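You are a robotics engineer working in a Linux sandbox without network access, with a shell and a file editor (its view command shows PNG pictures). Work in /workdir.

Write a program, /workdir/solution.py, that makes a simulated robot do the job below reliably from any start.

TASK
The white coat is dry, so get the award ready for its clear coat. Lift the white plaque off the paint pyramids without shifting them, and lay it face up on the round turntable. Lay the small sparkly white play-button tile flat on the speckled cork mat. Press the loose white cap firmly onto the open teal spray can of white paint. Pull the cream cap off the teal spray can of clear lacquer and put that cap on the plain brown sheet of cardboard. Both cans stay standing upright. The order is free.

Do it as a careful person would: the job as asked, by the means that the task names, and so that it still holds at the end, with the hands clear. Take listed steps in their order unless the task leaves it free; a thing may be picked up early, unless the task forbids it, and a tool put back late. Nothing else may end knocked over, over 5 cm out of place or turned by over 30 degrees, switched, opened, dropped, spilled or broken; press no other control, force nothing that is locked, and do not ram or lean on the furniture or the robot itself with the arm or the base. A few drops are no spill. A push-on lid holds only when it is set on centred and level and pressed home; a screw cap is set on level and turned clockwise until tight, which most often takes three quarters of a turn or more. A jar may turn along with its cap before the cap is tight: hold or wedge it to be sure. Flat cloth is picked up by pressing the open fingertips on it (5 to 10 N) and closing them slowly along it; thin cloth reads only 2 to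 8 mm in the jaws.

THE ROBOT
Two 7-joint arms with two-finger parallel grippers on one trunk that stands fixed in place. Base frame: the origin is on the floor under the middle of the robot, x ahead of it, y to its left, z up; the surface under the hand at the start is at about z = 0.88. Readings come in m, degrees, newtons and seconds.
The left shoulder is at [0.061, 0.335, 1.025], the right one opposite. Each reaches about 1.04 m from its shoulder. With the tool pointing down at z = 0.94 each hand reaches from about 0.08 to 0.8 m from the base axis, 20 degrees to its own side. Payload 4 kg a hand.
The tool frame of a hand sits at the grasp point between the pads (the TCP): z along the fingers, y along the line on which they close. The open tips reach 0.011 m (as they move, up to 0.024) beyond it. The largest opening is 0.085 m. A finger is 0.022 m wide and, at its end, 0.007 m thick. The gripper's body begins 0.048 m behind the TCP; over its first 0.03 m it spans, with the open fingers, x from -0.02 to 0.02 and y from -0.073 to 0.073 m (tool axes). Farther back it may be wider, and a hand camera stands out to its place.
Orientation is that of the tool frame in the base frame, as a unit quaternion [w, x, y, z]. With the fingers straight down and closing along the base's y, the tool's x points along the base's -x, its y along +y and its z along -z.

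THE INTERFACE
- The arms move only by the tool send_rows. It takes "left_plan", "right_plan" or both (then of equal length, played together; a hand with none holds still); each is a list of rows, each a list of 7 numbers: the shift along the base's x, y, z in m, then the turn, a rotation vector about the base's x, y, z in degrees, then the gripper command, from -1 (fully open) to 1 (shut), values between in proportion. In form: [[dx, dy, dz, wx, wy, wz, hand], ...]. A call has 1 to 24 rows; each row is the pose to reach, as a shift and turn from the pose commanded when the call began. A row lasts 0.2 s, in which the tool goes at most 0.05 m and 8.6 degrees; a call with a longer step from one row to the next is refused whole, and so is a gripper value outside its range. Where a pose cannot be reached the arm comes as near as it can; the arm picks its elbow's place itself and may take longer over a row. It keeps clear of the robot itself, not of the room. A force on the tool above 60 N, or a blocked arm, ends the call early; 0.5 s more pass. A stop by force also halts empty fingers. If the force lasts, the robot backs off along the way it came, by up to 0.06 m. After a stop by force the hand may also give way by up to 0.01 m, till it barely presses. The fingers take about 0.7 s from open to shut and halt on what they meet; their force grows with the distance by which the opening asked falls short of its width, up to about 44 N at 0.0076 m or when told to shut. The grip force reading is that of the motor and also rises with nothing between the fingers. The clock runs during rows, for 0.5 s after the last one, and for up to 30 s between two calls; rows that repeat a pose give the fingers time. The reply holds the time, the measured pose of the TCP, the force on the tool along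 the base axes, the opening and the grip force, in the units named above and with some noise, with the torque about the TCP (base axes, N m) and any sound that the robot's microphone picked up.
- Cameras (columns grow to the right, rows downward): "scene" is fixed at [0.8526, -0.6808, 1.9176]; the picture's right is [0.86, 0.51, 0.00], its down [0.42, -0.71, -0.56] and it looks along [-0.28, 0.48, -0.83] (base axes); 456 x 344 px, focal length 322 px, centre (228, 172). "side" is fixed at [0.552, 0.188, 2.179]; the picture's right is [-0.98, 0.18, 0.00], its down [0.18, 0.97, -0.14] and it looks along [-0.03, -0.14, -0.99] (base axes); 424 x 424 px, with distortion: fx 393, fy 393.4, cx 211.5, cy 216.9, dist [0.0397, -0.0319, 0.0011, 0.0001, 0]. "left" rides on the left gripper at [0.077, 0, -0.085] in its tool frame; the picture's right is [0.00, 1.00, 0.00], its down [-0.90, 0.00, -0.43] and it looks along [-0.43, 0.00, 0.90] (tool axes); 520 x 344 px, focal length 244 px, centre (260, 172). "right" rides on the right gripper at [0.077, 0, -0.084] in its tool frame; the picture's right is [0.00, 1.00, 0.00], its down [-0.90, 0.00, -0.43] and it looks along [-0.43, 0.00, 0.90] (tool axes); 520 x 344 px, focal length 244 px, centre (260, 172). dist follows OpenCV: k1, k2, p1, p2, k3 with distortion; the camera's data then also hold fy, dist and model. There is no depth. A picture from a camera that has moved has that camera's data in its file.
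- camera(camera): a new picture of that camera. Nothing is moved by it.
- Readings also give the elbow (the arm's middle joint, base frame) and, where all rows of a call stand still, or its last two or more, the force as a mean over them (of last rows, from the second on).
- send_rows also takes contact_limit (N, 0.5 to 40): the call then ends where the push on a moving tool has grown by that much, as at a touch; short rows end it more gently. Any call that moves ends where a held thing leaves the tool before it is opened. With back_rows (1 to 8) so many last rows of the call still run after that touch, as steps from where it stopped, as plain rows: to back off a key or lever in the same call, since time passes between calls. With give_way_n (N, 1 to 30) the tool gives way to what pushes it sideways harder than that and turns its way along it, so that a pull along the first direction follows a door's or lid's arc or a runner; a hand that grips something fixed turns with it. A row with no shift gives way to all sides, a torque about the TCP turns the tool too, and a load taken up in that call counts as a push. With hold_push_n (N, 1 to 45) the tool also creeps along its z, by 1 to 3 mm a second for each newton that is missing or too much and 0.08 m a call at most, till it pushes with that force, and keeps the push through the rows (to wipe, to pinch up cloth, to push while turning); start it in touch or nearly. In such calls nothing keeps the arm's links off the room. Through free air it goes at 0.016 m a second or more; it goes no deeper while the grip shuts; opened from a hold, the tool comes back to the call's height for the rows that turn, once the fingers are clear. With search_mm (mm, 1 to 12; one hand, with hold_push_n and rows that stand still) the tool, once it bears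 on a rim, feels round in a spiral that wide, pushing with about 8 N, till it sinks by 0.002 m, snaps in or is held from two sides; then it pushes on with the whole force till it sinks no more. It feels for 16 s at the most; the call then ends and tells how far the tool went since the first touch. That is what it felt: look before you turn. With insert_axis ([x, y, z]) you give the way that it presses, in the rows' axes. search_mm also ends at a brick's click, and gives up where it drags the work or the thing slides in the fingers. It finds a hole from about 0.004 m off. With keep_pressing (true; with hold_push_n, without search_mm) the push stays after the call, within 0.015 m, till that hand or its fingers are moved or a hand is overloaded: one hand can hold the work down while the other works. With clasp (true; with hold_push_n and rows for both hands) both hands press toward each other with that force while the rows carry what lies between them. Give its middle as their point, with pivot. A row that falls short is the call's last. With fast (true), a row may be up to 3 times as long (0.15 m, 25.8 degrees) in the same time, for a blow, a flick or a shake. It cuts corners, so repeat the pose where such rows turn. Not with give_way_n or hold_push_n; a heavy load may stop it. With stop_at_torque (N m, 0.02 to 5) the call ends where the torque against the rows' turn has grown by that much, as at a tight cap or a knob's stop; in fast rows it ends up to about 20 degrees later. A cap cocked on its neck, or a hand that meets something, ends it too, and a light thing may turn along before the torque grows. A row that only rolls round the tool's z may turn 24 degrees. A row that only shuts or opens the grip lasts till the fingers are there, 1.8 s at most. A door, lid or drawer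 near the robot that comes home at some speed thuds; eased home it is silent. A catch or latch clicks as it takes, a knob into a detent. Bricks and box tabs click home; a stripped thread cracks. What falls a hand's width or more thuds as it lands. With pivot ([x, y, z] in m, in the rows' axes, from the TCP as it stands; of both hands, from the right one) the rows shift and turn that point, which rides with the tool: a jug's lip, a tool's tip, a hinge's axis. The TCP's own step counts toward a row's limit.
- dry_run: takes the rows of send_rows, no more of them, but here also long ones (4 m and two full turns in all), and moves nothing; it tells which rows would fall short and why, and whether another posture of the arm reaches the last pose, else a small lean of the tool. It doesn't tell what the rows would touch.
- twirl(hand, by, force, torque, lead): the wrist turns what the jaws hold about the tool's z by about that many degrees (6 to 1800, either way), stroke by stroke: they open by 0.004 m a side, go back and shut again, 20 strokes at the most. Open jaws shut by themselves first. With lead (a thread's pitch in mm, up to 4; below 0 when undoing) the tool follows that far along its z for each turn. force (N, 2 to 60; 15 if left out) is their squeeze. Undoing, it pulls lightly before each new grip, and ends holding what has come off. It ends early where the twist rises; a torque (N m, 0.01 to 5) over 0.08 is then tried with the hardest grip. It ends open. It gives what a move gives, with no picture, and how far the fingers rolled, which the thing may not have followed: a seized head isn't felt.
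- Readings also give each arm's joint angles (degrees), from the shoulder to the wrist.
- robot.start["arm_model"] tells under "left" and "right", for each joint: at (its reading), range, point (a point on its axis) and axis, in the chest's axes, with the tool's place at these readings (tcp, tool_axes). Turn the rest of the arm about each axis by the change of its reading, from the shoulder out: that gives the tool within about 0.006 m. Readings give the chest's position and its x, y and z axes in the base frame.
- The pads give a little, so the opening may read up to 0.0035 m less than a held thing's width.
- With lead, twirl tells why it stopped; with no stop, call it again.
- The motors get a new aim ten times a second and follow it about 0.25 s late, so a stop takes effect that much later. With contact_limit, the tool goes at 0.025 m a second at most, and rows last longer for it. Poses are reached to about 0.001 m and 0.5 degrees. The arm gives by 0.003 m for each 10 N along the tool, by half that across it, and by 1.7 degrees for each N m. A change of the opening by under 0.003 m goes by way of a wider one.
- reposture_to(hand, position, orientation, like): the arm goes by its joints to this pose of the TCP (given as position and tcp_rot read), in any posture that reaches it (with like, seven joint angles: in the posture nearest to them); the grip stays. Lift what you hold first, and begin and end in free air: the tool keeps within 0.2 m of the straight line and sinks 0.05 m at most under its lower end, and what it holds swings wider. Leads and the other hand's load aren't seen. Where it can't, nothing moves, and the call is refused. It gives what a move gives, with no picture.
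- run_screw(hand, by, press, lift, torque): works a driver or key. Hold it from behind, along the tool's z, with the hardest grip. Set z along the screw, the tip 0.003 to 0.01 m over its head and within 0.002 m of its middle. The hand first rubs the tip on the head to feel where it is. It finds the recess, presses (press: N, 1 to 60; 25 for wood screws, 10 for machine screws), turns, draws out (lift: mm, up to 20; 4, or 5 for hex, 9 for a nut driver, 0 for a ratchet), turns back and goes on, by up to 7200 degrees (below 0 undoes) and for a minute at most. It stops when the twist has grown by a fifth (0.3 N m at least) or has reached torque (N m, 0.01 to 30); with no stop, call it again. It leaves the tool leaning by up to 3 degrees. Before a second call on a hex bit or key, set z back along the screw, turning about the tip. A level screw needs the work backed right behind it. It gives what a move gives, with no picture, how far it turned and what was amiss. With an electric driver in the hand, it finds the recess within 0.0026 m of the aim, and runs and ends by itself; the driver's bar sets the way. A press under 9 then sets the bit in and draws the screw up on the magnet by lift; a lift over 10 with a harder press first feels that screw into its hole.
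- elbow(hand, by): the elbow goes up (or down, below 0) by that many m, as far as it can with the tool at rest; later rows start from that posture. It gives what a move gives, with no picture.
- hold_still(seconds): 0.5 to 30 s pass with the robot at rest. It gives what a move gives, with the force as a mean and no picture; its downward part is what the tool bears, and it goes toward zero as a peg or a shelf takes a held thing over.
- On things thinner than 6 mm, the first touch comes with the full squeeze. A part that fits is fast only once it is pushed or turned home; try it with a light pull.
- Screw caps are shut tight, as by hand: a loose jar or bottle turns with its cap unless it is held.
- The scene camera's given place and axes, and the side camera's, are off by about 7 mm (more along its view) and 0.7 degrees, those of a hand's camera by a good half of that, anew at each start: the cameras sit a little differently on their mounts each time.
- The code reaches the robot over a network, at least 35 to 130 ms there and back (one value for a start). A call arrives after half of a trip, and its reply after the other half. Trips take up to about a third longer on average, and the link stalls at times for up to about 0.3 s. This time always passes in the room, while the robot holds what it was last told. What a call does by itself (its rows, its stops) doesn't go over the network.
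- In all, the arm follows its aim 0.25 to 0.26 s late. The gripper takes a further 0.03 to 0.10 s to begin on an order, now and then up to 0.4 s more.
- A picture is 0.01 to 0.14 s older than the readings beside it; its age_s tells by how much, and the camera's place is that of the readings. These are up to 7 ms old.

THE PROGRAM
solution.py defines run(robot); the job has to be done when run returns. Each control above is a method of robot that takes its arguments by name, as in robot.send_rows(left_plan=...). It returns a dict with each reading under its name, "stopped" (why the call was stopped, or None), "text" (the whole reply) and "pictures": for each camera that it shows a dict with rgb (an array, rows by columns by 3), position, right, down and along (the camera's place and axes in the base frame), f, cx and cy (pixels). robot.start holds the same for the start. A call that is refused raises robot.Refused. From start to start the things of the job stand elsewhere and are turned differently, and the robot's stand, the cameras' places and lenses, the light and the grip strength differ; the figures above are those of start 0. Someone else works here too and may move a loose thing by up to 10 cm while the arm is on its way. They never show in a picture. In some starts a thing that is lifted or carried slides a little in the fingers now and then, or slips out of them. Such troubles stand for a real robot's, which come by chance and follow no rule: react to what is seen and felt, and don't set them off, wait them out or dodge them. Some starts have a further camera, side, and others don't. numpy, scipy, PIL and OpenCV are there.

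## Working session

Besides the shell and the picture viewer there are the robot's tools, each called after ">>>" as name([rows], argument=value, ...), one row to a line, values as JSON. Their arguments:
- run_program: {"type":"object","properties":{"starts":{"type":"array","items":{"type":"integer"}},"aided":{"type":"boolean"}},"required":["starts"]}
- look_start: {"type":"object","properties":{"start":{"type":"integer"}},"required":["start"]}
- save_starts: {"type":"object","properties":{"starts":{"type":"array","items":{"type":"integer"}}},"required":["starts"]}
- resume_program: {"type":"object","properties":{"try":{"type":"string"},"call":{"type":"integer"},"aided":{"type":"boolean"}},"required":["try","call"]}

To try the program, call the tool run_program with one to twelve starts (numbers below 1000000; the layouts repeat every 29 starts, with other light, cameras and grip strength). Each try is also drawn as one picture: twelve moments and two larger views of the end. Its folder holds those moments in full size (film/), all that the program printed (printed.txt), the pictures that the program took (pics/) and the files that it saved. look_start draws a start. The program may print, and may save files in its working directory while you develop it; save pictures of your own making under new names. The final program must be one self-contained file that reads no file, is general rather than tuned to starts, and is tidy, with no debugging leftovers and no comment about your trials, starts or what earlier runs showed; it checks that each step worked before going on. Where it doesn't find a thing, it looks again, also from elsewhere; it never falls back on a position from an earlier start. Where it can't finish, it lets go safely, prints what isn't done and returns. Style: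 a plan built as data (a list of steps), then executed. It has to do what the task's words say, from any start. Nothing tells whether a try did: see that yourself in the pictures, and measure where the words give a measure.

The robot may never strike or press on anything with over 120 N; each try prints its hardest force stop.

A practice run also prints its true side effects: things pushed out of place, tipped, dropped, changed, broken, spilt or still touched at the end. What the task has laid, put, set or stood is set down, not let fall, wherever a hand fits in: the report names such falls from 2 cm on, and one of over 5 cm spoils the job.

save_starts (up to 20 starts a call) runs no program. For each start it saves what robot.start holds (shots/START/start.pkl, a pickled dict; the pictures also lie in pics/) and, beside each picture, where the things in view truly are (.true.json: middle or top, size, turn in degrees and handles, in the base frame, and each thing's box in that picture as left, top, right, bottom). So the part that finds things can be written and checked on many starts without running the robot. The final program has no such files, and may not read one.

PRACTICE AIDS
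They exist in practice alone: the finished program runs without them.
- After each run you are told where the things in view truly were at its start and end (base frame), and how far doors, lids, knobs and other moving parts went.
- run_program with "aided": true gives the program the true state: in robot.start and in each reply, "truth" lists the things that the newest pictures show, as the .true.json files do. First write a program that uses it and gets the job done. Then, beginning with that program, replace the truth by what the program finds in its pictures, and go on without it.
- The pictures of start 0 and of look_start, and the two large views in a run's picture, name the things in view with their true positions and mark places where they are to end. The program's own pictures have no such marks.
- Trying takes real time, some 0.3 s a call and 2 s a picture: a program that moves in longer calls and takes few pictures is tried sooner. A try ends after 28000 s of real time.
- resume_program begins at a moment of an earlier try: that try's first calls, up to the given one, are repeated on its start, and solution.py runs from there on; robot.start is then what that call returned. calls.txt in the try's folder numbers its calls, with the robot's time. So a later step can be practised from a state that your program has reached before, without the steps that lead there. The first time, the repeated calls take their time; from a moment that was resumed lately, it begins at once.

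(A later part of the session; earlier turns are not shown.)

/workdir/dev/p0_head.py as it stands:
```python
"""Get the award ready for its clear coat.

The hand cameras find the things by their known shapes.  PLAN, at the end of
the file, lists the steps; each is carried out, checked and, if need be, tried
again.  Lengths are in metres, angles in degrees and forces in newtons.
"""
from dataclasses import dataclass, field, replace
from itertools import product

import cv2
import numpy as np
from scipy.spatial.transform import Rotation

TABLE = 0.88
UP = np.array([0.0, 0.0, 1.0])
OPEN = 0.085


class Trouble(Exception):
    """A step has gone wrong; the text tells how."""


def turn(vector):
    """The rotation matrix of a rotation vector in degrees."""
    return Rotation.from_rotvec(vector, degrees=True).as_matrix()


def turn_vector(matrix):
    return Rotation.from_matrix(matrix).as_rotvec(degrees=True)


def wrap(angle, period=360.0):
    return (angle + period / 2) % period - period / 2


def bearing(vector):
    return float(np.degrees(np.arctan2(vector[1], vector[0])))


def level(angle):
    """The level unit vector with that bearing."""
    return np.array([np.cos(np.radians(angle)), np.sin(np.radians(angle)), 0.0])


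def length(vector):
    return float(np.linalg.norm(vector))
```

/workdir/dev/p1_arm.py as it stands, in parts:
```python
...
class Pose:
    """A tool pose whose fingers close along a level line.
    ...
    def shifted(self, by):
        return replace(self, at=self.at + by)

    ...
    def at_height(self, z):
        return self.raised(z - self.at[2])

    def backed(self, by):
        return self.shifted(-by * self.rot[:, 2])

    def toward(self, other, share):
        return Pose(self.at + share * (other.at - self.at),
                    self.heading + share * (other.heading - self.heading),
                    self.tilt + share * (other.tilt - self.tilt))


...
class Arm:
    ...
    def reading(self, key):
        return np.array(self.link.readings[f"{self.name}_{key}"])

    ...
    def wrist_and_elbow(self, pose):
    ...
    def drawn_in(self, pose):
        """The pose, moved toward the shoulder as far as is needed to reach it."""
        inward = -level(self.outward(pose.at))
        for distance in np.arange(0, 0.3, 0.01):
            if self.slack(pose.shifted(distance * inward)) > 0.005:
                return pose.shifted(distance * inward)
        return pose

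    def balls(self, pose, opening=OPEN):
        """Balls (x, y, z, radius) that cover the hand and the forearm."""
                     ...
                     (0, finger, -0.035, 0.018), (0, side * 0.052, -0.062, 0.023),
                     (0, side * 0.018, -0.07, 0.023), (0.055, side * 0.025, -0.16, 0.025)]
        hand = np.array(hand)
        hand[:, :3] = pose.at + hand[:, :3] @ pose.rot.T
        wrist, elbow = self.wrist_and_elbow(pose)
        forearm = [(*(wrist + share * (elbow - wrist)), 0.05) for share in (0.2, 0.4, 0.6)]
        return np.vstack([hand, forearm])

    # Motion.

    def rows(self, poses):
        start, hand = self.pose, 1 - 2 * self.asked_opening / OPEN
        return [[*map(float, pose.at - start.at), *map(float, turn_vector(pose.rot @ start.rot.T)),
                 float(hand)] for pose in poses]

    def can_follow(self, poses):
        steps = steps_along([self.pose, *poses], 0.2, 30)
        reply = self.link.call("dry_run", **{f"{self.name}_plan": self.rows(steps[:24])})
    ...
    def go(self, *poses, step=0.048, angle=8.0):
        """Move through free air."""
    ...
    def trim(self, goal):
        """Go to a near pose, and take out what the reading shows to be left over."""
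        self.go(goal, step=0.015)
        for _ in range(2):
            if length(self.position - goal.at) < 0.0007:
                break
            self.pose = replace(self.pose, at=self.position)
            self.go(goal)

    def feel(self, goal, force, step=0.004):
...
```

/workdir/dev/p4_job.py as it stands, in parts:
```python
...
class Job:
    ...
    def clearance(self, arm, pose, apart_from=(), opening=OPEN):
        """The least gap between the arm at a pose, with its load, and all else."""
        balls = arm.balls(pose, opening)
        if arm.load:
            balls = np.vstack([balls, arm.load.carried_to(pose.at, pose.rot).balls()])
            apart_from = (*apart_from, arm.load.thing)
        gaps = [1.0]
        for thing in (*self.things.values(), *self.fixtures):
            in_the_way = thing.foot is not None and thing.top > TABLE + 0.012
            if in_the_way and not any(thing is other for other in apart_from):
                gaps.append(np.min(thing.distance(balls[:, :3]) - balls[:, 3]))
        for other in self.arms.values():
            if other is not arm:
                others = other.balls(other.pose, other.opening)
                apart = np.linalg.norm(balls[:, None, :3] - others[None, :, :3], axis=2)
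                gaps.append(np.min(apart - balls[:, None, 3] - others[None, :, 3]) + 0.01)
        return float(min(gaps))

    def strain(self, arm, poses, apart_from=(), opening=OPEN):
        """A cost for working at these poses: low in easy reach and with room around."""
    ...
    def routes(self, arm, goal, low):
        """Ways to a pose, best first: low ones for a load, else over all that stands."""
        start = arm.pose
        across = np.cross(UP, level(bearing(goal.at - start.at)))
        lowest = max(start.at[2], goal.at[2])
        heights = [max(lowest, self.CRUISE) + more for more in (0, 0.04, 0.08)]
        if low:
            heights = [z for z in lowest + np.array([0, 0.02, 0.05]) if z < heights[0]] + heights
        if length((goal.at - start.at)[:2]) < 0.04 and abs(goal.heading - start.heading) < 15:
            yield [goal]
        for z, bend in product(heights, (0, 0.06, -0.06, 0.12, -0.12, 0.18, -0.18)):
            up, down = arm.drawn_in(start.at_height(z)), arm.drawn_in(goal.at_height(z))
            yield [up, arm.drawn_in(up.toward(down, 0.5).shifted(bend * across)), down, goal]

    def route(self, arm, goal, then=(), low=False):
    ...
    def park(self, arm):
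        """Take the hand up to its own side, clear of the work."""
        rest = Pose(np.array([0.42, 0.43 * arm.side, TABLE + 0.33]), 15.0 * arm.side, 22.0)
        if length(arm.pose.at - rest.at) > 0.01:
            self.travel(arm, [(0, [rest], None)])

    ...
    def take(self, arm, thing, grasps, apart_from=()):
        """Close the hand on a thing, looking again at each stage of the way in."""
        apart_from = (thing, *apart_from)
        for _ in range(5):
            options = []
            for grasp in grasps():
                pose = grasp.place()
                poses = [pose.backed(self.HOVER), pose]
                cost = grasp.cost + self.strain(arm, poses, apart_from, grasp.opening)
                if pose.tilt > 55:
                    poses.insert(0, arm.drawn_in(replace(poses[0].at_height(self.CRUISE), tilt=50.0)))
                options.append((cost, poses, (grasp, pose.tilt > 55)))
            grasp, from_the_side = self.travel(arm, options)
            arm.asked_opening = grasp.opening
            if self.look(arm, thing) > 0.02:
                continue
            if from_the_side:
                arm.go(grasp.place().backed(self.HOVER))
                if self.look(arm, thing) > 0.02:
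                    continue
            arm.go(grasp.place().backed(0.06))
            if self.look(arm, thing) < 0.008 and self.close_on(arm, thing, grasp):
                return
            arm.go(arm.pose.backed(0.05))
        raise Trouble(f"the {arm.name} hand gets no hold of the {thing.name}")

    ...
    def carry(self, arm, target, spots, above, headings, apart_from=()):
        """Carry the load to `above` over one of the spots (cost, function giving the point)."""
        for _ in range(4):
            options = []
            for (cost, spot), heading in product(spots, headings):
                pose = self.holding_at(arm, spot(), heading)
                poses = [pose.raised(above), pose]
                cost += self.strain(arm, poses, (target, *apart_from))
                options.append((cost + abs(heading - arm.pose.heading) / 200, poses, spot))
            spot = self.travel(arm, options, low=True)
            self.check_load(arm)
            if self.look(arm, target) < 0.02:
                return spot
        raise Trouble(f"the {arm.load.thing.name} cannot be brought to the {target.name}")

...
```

>>> run_program(starts=[0,7,9,12], aided=true)

```text
start 0: the program ran to its end; ended at 170 s after 146 calls; force stops 0; side effects: none; picture: runs/007_start0/film.png
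truly, at the start (base frame, m): painted plaque middle [0.589, -0.023, 0.936], turned -90.0 degrees; turntable top [0.46, -0.25, 0.909], turned -90.0 degrees; opal play button middle [0.39, 0.07, 0.883], turned -90.0 degrees; cork mat top [0.437, 0.451, 0.885], turned 84.0 degrees; white paint spray can middle [0.705, 0.265, 0.97], turned -105.0 degrees; lacquer spray can middle [0.848, -0.271, 0.97], turned 62.0 degrees; cardboard scrap middle [0.433, -0.489, 0.881], turned 158.0 degrees; turntable plate middle [0.46, -0.25, 0.902], turned to 0.0 degrees (shut 0.0, open 360.0); paint pyramid middle [0.543, -0.085, 0.903], turned -79.0 degrees; spray can cap middle [0.44, 0.2, 0.905], turned -90.0 degrees; paint pyramid middle [0.526, 0.02, 0.903], turned -91.0 degrees; paint pyramid middle [0.667, -0.084, 0.903], turned -82.0 degrees; white paint nozzle middle [0.705, 0.265, 1.072], slid to -0.0 (shut 0.0, open 0.003); used tape loop middle [0.621, -0.284, 0.888], turned -95.0 degrees; paint pyramid middle [0.648, 0.03, 0.903], turned -52.0 degrees
truly, at the end (base frame, m): painted plaque middle [0.461, -0.252, 0.918], turned -150.0 degrees; turntable top [0.46, -0.25, 0.909], turned -90.0 degrees; opal play button middle [0.436, 0.451, 0.888], turned -13.0 degrees; cork mat top [0.437, 0.451, 0.885], turned 84.0 degrees; white paint spray can middle [0.705, 0.265, 0.97], turned -105.0 degrees; lacquer spray can middle [0.848, -0.271, 0.97], turned 63.0 degrees; cardboard scrap middle [0.433, -0.489, 0.881], turned 158.0 degrees; cork mat middle [0.437, 0.451, 0.882], turned 85.0 degrees; turntable plate middle [0.46, -0.25, 0.902], turned to 0.1 degrees (shut 0.0, open 360.0); white paint nozzle middle [0.705, 0.265, 1.072], slid to -0.0 (shut 0.0, open 0.003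); spray can cap middle [0.705, 0.265, 1.061], turned -84.0 degrees; mixing cup middle [0.625, 0.565, 0.908], turned -90.0 degrees; used tape loop middle [0.621, -0.284, 0.888], turned -95.0 degrees
truly, parts that move: turntable plate turns from 0 (shut) to 360 (open) degrees: 0 at the start, 0 to 0.1 on the way, 0.1 at the end; white paint nozzle slides from 0 (shut) to 3 (open) mm: -0 at the start, -0 to -0 on the way, -0 at the end
trouble: cream cap the left hand finds no way to where it is needed

start 7: the program ran to its end; ended at 133 s after 112 calls; force stops 0; side effects: none; picture: runs/007_start7/film.png
truly, at the start (base frame, m): painted plaque middle [0.439, 0.077, 0.936], turned -90.0 degrees; turntable top [0.31, -0.15, 0.909], turned -90.0 degrees; opal play button middle [0.218, 0.197, 0.883], turned 109.0 degrees; cork mat top [0.28, 0.533, 0.885], turned 115.0 degrees; white paint spray can middle [0.629, 0.357, 0.97], turned 108.0 degrees; lacquer spray can middle [0.502, -0.479, 0.97], turned 161.0 degrees; cardboard scrap middle [0.306, -0.467, 0.881], turned 98.0 degrees; turntable plate middle [0.31, -0.15, 0.902], turned to 0.0 degrees (shut 0.0, open 360.0); paint pyramid middle [0.393, 0.015, 0.903], turned -79.0 degrees; spray can cap middle [0.29, 0.3, 0.905], turned -90.0 degrees; paint pyramid middle [0.376, 0.12, 0.903], turned -91.0 degrees; used tape loop middle [0.471, -0.183, 0.888], turned -95.0 degrees; paint pyramid middle [0.517, 0.016, 0.903], turned -82.0 degrees; paint pyramid middle [0.498, 0.13, 0.903], turned -52.0 degrees; spray can cap middle [0.502, -0.479, 1.061], turned 161.0 degrees
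truly, at the end (base frame, m): painted plaque middle [0.311, -0.15, 0.918], turned -120.0 degrees; turntable top [0.31, -0.15, 0.909], turned -90.0 degrees; opal play button middle [0.28, 0.532, 0.888], turned -168.0 degrees; cork mat top [0.28, 0.533, 0.885], turned 115.0 degrees; white paint spray can middle [0.63, 0.357, 0.97], turned 108.0 degrees; lacquer spray can middle [0.502, -0.479, 0.97], turned 161.0 degrees; cardboard scrap middle [0.306, -0.467, 0.881], turned 98.0 degrees; spray can cap middle [0.502, -0.479, 1.061], turned 161.0 degrees; spray can cap middle [0.63, 0.357, 1.061], turned -124.0 degrees; cork mat middle [0.28, 0.533, 0.882], turned 117.0 degrees; mixing cup middle [0.475, 0.665, 0.908], turned -90.0 degrees; paint pyramid middle [0.498, 0.13, 0.903], turned -52.0 degrees; paint pyramid middle [0.376, 0.12, 0.903], turned -91.0 degrees; hot glue gun middle [0.624, 0.715, 0.949], turned -180.0 degrees; glue gun trigger middle [0.629, 0.715, 0.935], slid to -0.0 (shut 0.0, open 0.01)
truly, parts that move: turntable plate turns from 0 (shut) to 360 (open) degrees: 0 at the start, 0 to 0.3 on the way, 0.3 at the end; white paint nozzle slides from 0 (shut) to 3 (open) mm: -0 at the start, -0 to -0 on the way, -0 at the end; glue gun switch slides from 0 (shut) to 8 (open) mm: 0 at the start, 0 to 0 on the way, 0 at the end; glue gun trigger slides from 0 (shut) to 10 (open) mm: -0 at the start, -0 to -0 on the way, -0 at the end
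trouble: cream cap the left hand was stopped: stopped in row 20 (left hand): the arm was blocked (hand on the other arm); the commanded pose is now the measured one
 last):
  File "solution.py", line 779, in run
    try: _run(robot)
         ~~~~^^^^^^^
  File "solution.py", line 738, in run
    arm.go(arm.drawn_in(arm.pose.backed(0.08)))
    ~~~~~~^^^^^^^^^^^^^^^^^^^^^^^^^^^^^^^^^^^^^
  File "solution.py", line 223, in go
    raise Trouble(f"the {self.name} hand did not get where it was sent")
<run_path>.Trouble: the right hand did not get where it was sent

start 9: the program ran to its end; ended at 189 s after 169 calls; force stops 0; side effects: none; picture: runs/007_start9/film.png
truly, at the start (base frame, m): painted plaque middle [0.439, -0.023, 0.936], turned -90.0 degrees; turntable top [0.31, -0.25, 0.909], turned -90.0 degrees; opal play button middle [0.264, 0.076, 0.883], turned -19.0 degrees; cork mat top [0.297, 0.496, 0.885], turned 165.0 degrees; white paint spray can middle [0.541, 0.322, 0.97], turned -37.0 degrees; lacquer spray can middle [0.668, -0.545, 0.97], turned -171.0 degrees; cardboard scrap middle [0.339, -0.596, 0.881], turned 175.0 degrees; white paint nozzle middle [0.541, 0.322, 1.072], slid to -0.0 (shut 0.0, open 0.003); spray can cap middle [0.29, 0.2, 0.905], turned -90.0 degrees; paint pyramid middle [0.393, -0.085, 0.903], turned -79.0 degrees; turntable plate middle [0.31, -0.25, 0.902], turned to 0.0 degrees (shut 0.0, open 360.0); paint pyramid middle [0.376, 0.02, 0.903], turned -91.0 degrees; paint pyramid middle [0.498, 0.03, 0.903], turned -52.0 degrees; paint pyramid middle [0.517, -0.084, 0.903], turned -82.0 degrees; used tape loop middle [0.471, -0.284, 0.888], turned -95.0 degrees; cork mat middle [0.297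, 0.496, 0.882], turned 166.0 degrees
truly, at the end (base frame, m): painted plaque middle [0.31, -0.251, 0.918], turned -135.0 degrees; turntable top [0.31, -0.25, 0.909], turned -90.0 degrees; opal play button middle [0.298, 0.497, 0.888], turned 4.0 degrees; cork mat top [0.297, 0.496, 0.885], turned 165.0 degrees; white paint spray can middle [0.541, 0.322, 0.97], turned -37.0 degrees; lacquer spray can middle [0.621, -0.477, 0.97], turned -171.0 degrees; cardboard scrap middle [0.339, -0.596, 0.881], turned 175.0 degrees; spray can cap middle [0.541, 0.322, 1.061], turned -61.0 degrees; spray can cap middle [0.621, -0.477, 1.063], turned -173.0 degrees; mixing cup middle [0.475, 0.565, 0.908], turned -90.0 degrees; cork mat middle [0.297, 0.496, 0.882], turned 166.0 degrees; used tape loop middle [0.471, -0.284, 0.888], turned -95.0 degrees; turntable plate middle [0.31, -0.25, 0.902], turned to 0.2 degrees (shut 0.0, open 360.0); hot glue gun middle [0.625, 0.615, 0.949], turned 180.0 degrees; lid middle [0.65, 0.735, 1.008], turned -80.0 degrees; bag of rags middle [0.793, -0.561, 1.01]
truly, parts that move: white paint nozzle slides from 0 (shut) to 3 (open) mm: -0 at the start, -0 to -0 on the way, -0 at the end; turntable plate turns from 0 (shut) to 360 (open) degrees: 0 at the start, 0 to 0.2 on the way, 0.2 at the end; glue gun switch slides from 0 (shut) to 8 (open) mm: 0 at the start, 0 to 0 on the way, 0 at the end; glue gun trigger slides from 0 (shut) to 10 (open) mm: -0 at the start, -0 to -0 on the way, -0 at the end
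trouble: cream cap the left hand finds no way to where it is needed

start 12: the program ran to its end; ended at 158 s after 141 calls; force stops 0; side effects: none; picture: runs/007_start12/film.png
truly, at the start (base frame, m): painted plaque middle [0.589, 0.027, 0.936], turned -90.0 degrees; turntable top [0.46, -0.2, 0.909], turned -90.0 degrees; opal play button middle [0.355, 0.193, 0.883], turned 100.0 degrees; cork mat top [0.44, 0.514, 0.885], turned -107.0 degrees; white paint spray can middle [0.779, 0.141, 0.97], turned -95.0 degrees; lacquer spray can middle [0.687, -0.154, 0.97], turned 66.0 degrees; cardboard scrap middle [0.446, -0.557, 0.881], turned -129.0 degrees; turntable plate middle [0.46, -0.2, 0.902], turned to 0.0 degrees (shut 0.0, open 360.0); paint pyramid middle [0.543, -0.035, 0.903], turned -79.0 degrees; spray can cap middle [0.44, 0.25, 0.905], turned -90.0 degrees; spray can cap middle [0.687, -0.154, 1.061], turned 66.0 degrees; paint pyramid middle [0.526, 0.07, 0.903], turned -91.0 degrees; used tape loop middle [0.621, -0.234, 0.888], turned -95.0 degrees; paint pyramid middle [0.667, -0.034, 0.903], turned -82.0 degrees; paint pyramid middle [0.648, 0.08, 0.903], turned -52.0 degrees
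truly, at the end (base frame, m): painted plaque middle [0.459, -0.201, 0.918], turned -135.0 degrees; turntable top [0.46, -0.2, 0.909], turned -90.0 degrees; opal play button middle [0.44, 0.514, 0.888], turned 175.0 degrees; cork mat top [0.44, 0.514, 0.885], turned -107.0 degrees; white paint spray can middle [0.779, 0.141, 0.97], turned -95.0 degrees; lacquer spray can middle [0.687, -0.154, 0.97], turned 67.0 degrees; cardboard scrap middle [0.446, -0.557, 0.881], turned -129.0 degrees; cork mat middle [0.44, 0.514, 0.882], turned -105.0 degrees; turntable plate middle [0.46, -0.2, 0.902], turned to 0.4 degrees (shut 0.0, open 360.0); spray can cap middle [0.687, -0.154, 1.063], turned 69.0 degrees; mixing cup middle [0.625, 0.615, 0.908], turned -90.0 degrees; used tape loop middle [0.621, -0.234, 0.888], turned -95.0 degrees
truly, parts that move: turntable plate turns from 0 (shut) to 360 (open) degrees: 0 at the start, 0 to 0.4 on the way, 0.4 at the end; white paint nozzle slides from 0 (shut) to 3 (open) mm: -0 at the start, -0 to -0 on the way, -0 at the end
trouble: cream cap the left hand finds no way to where it is needed
```

```bash
cd /workdir/runs; sed 's/<[a-z_<]*take</<take</; s/ T\[[^]]*\]//' 007_start0/trace.txt | cut -c1-210 | tail -32; echo; tail -22 007_start7/trace.txt | cut -c1-250 | head -12
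```

```text
 131.9 L go<take<take_can<pull_cap_off n1 p[0.8488, -0.271, 0.9685] F[0.0, 1.1, -0.5] op0.0854 J[39, 71, 9, 41, 12, -11, -20]  
#37 camera left take<take<take_can<pull_cap_off lacquer can
 133.6 L set_opening<take<take_can<pull_cap_off n2 p[0.8488, -0.2712, 0.9679] F[0.3, 0.0, 0.4] op0.0705 J[39, 71, 9, 41, 12, -11, -20]  
 134.9 L set_opening<take<take_can<pull_cap_off n2 p[0.8486, -0.2712, 0.968] F[-0.5, 0.1, 0.5] op0.0649 J[39, 71, 9, 41, 12, -11, -20]  
 138.4 R go<take<pull_cap_off n12 p[0.7904, -0.2433, 1.1473] F[0.1, -0.2, -0.3] op0.0851 J[19, 40, 8, 41, 19, 69, -42]  
#38 camera right take<take<pull_cap_off cream cap
 139.4 R go<take<pull_cap_off n1 p[0.8125, -0.2543, 1.1179] F[-0.3, -0.2, 2.9] op0.0851 J[17, 43, 8, 41, 18, 65, -42]  
#39 camera right take<take<pull_cap_off cream cap
 140.6 R go<take<pull_cap_off n1 p[0.8208, -0.2581, 1.1039] F[0.3, -0.3, 0.2] op0.0851 J[17, 44, 8, 41, 18, 64, -41]  
 143.0 R feel<take<pull_cap_off n9 p[0.8464, -0.27, 1.0685] F[-1.0, -1.1, -0.4] op0.0851 J[15, 48, 8, 39, 18, 61, -41]  
 143.9 R go<take<pull_cap_off n1 p[0.8461, -0.27, 1.0693] F[0.1, -0.2, -0.2] op0.0851 J[15, 48, 8, 39, 18, 61, -41]  
 144.7 R go<take<pull_cap_off n1 p[0.8485, -0.2712, 1.0681] F[-0.7, 0.1, -0.3] op0.0851 J[15, 48, 7, 39, 17, 62, -41]  
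 145.6 R go<take<pull_cap_off n1 p[0.8476, -0.2703, 1.0697] F[1.3, 0.0, 0.1] op0.0851 J[15, 48, 7, 39, 17, 62, -41]  
#40 camera right take<take<pull_cap_off cream cap
 147.2 R set_opening<take<pull_cap_off n2 p[0.8476, -0.2704, 1.0697] F[-0.3, -0.1, -0.7] op0.0672 J[15, 48, 7, 39, 17, 62, -41]  
 148.4 R set_opening<take<pull_cap_off n2 p[0.8473, -0.2706, 1.07] F[0.1, -0.3, 1.2] op0.0637 J[15, 48, 8, 39, 17, 62, -41]  
 150.7 R go<pull_cap_off n8 p[0.8474, -0.2707, 1.0938] F[-0.2, 0.2, 0.0] op0.0637 J[14, 49, 7, 33, 17, 66, -39] pop 
 152.1 R go<pull_cap_off n4 p[0.8377, -0.2722, 1.1378] F[-0.6, 0.2, 0.3] op0.0637 J[14, 48, 7, 26, 16, 74, -36]  
#41 camera right take<look_in_hand<check_load<pull_cap_off cream cap [spray can cap [0.848, -0.271, 1.061]->[0.839, -0.273, 1.13] yaw 63.0 tilt 0]
 153.5 L set_opening<let_go<pull_cap_off n2 p[0.8486, -0.271, 0.9679] F[-0.1, 1.1, 0.1] op0.0852 J[39, 71, 9, 41, 12, -11, -20]  
 154.8 L go<let_go<pull_cap_off n3 p[0.8176, -0.2479, 0.9762] F[-0.6, 0.4, 0.2] op0.0852 J[42, 65, 12, 56, 9, -19, -19]  
 155.8 L go<let_go<pull_cap_off n2 p[0.7707, -0.2118, 0.9889] F[0.4, 0.1, 0.0] op0.0852 J[44, 56, 13, 74, 7, -29, -16]  
#42 camera right take None
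 157.7 L  n0 p[0.771, -0.2119, 0.9886] F[-0.6, 0.5, 0.7] op0.0852 J[43, 56, 13, 74, 7, -29, -17]  
 157.7 R  n0 p[0.8379, -0.2719, 1.138] F[-0.4, 0.7, 0.2] op0.0637 J[14, 48, 7, 26, 16, 74, -36]  
#43 camera right take None
 158.9 L set_opening n2 p[0.771, -0.212, 0.9887] F[0.0, -0.2, 0.0] op0.0852 J[43, 56, 13, 74, 7, -29, -17]  
 159.9 L go n2 p[0.7095, -0.1644, 1.0075] F[-0.3, 0.0, -0.7] op0.0852 J[46, 47, 15, 92, 6, -38, -16]  
 164.8 L go<travel<park n19 p[0.4153, 0.4332, 1.2101] F[0.7, -0.2, 0.1] op0.0852 J[53, -16, 48, 88, 19, 81, -18]  
 166.1 R set_opening n2 p[0.8377, -0.2718, 1.1379] F[-0.6, -0.2, -0.1] op0.0853 J[14, 48, 7, 26, 16, 74, -36]  
 167.1 R go n2 p[0.7947, -0.2502, 1.2031] F[0.1, 0.6, -0.8] op0.0853 J[17, 44, 8, 23, 17, 82, -36]  
 170.3 R go<travel<park n11 p[0.4198, -0.4273, 1.2121] F[0.0, 0.3, 0.2] op0.0853 J[-1, -7, 11, 87, 2, 78, -2]  

  File "solution.py", line 501, in take
    grasp, from_the_side = self.travel(arm, options)
                           ~~~~~~~~~~~^^^^^^^^^^^^^^
  File "solution.py", line 451, in travel
    arm.go(*way, step=0.03 if arm.load else 0.048, angle=6.0 if arm.load else 8.0)
    ~~~~~~^^^^^^^^^^^^^^^^^^^^^^^^^^^^^^^^^^^^^^^^^^^^^^^^^^^^^^^^^^^^^^^^^^^^^^^^
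  File "solution.py", line 220, in go
    raise Trouble(f"the {self.name} hand was stopped: {reply['stopped']}")
<run_path>.Trouble: the left hand was stopped: stopped in row 20 (left hand): the arm was blocked (hand on the other arm); the commanded pose is now the measured one

During handling of the above exception, another exception occurred:
```

```bash
cd /workdir/dev; python3 - <<'E'
s=open('p4_job.py').read()
s=s.replace('''        for z, bend in product(heights, (0, 0.06, -0.06, 0.12, -0.12, 0.18, -0.18)):
            up, down = arm.drawn_in(start.at_height(z)), arm.drawn_in(goal.at_height(z))
            yield [up, arm.drawn_in(up.toward(down, 0.5).shifted(bend * across)), down, goal]
''','''        for z, bend, back in product(heights, (0, 0.06, -0.06, 0.12, -0.12, 0.18, -0.18), (0, 0.1)):
            out = start.backed(back)
            up, down = arm.drawn_in(out.at_height(max(z, out.at[2]))), arm.drawn_in(goal.at_height(z))
            yield [out, up, arm.drawn_in(up.toward(down, 0.5).shifted(bend * across)), down, goal]
''')
s=s.replace('''Pose(np.array([0.42, 0.43 * arm.side, TABLE + 0.33]), 15.0 * arm.side, 22.0)''','''Pose(np.array([0.3, 0.6 * arm.side, TABLE + 0.33]), 45.0 * arm.side, 15.0)''')
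s=s.replace('''                cost = grasp.cost + self.strain(arm, poses, apart_from, grasp.opening)
                if pose.tilt > 55:
                    poses.insert(0, arm.drawn_in(replace(poses[0].at_height(self.CRUISE), tilt=50.0)))
''','''                if pose.tilt > 55:
                    poses.insert(0, arm.drawn_in(replace(poses[0].at_height(self.CRUISE), tilt=50.0)))
                cost = grasp.cost + self.strain(arm, poses, apart_from, grasp.opening)
''')
s=s.replace('''                others = other.balls(other.pose, other.opening)
''','''                others = other.balls_now()
''')
s=s.replace("abs(heading - arm.pose.heading) / 200","abs(heading - arm.pose.heading) / 70")
open('p4_job.py','w').write(s)
s=open('p1_arm.py').read()
s=s.replace('''    # Motion.
''','''    def balls_now(self):
        """Balls that cover the whole arm as it stands."""
        wrist, elbow = self.wrist_and_elbow(self.pose)[0], self.reading("elbow")
        links = [(*(end + share * (elbow - end)), 0.055)
                 for end in (wrist, self.shoulder) for share in np.linspace(0.15, 1, 6)]
        return np.vstack([self.balls(self.pose, self.opening), links])

    # Motion.
''')
s=s.replace('''        for _ in range(2):
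            if length(self.position - goal.at) < 0.0007:
                break
            self.pose = replace(self.pose, at=self.position)
            self.go(goal)
''','''        if length(self.position - goal.at) > 0.0012:
            self.pose = replace(self.pose, at=self.position)
            self.go(goal)
''')
open('p1_arm.py','w').write(s)
E
cat p0_head.py p1_arm.py p2_things.py p3_truth.py p4_job.py p9_log.py > ../solution.py; python3 -m py_compile ../solution.py
```

```text
(no output)
```

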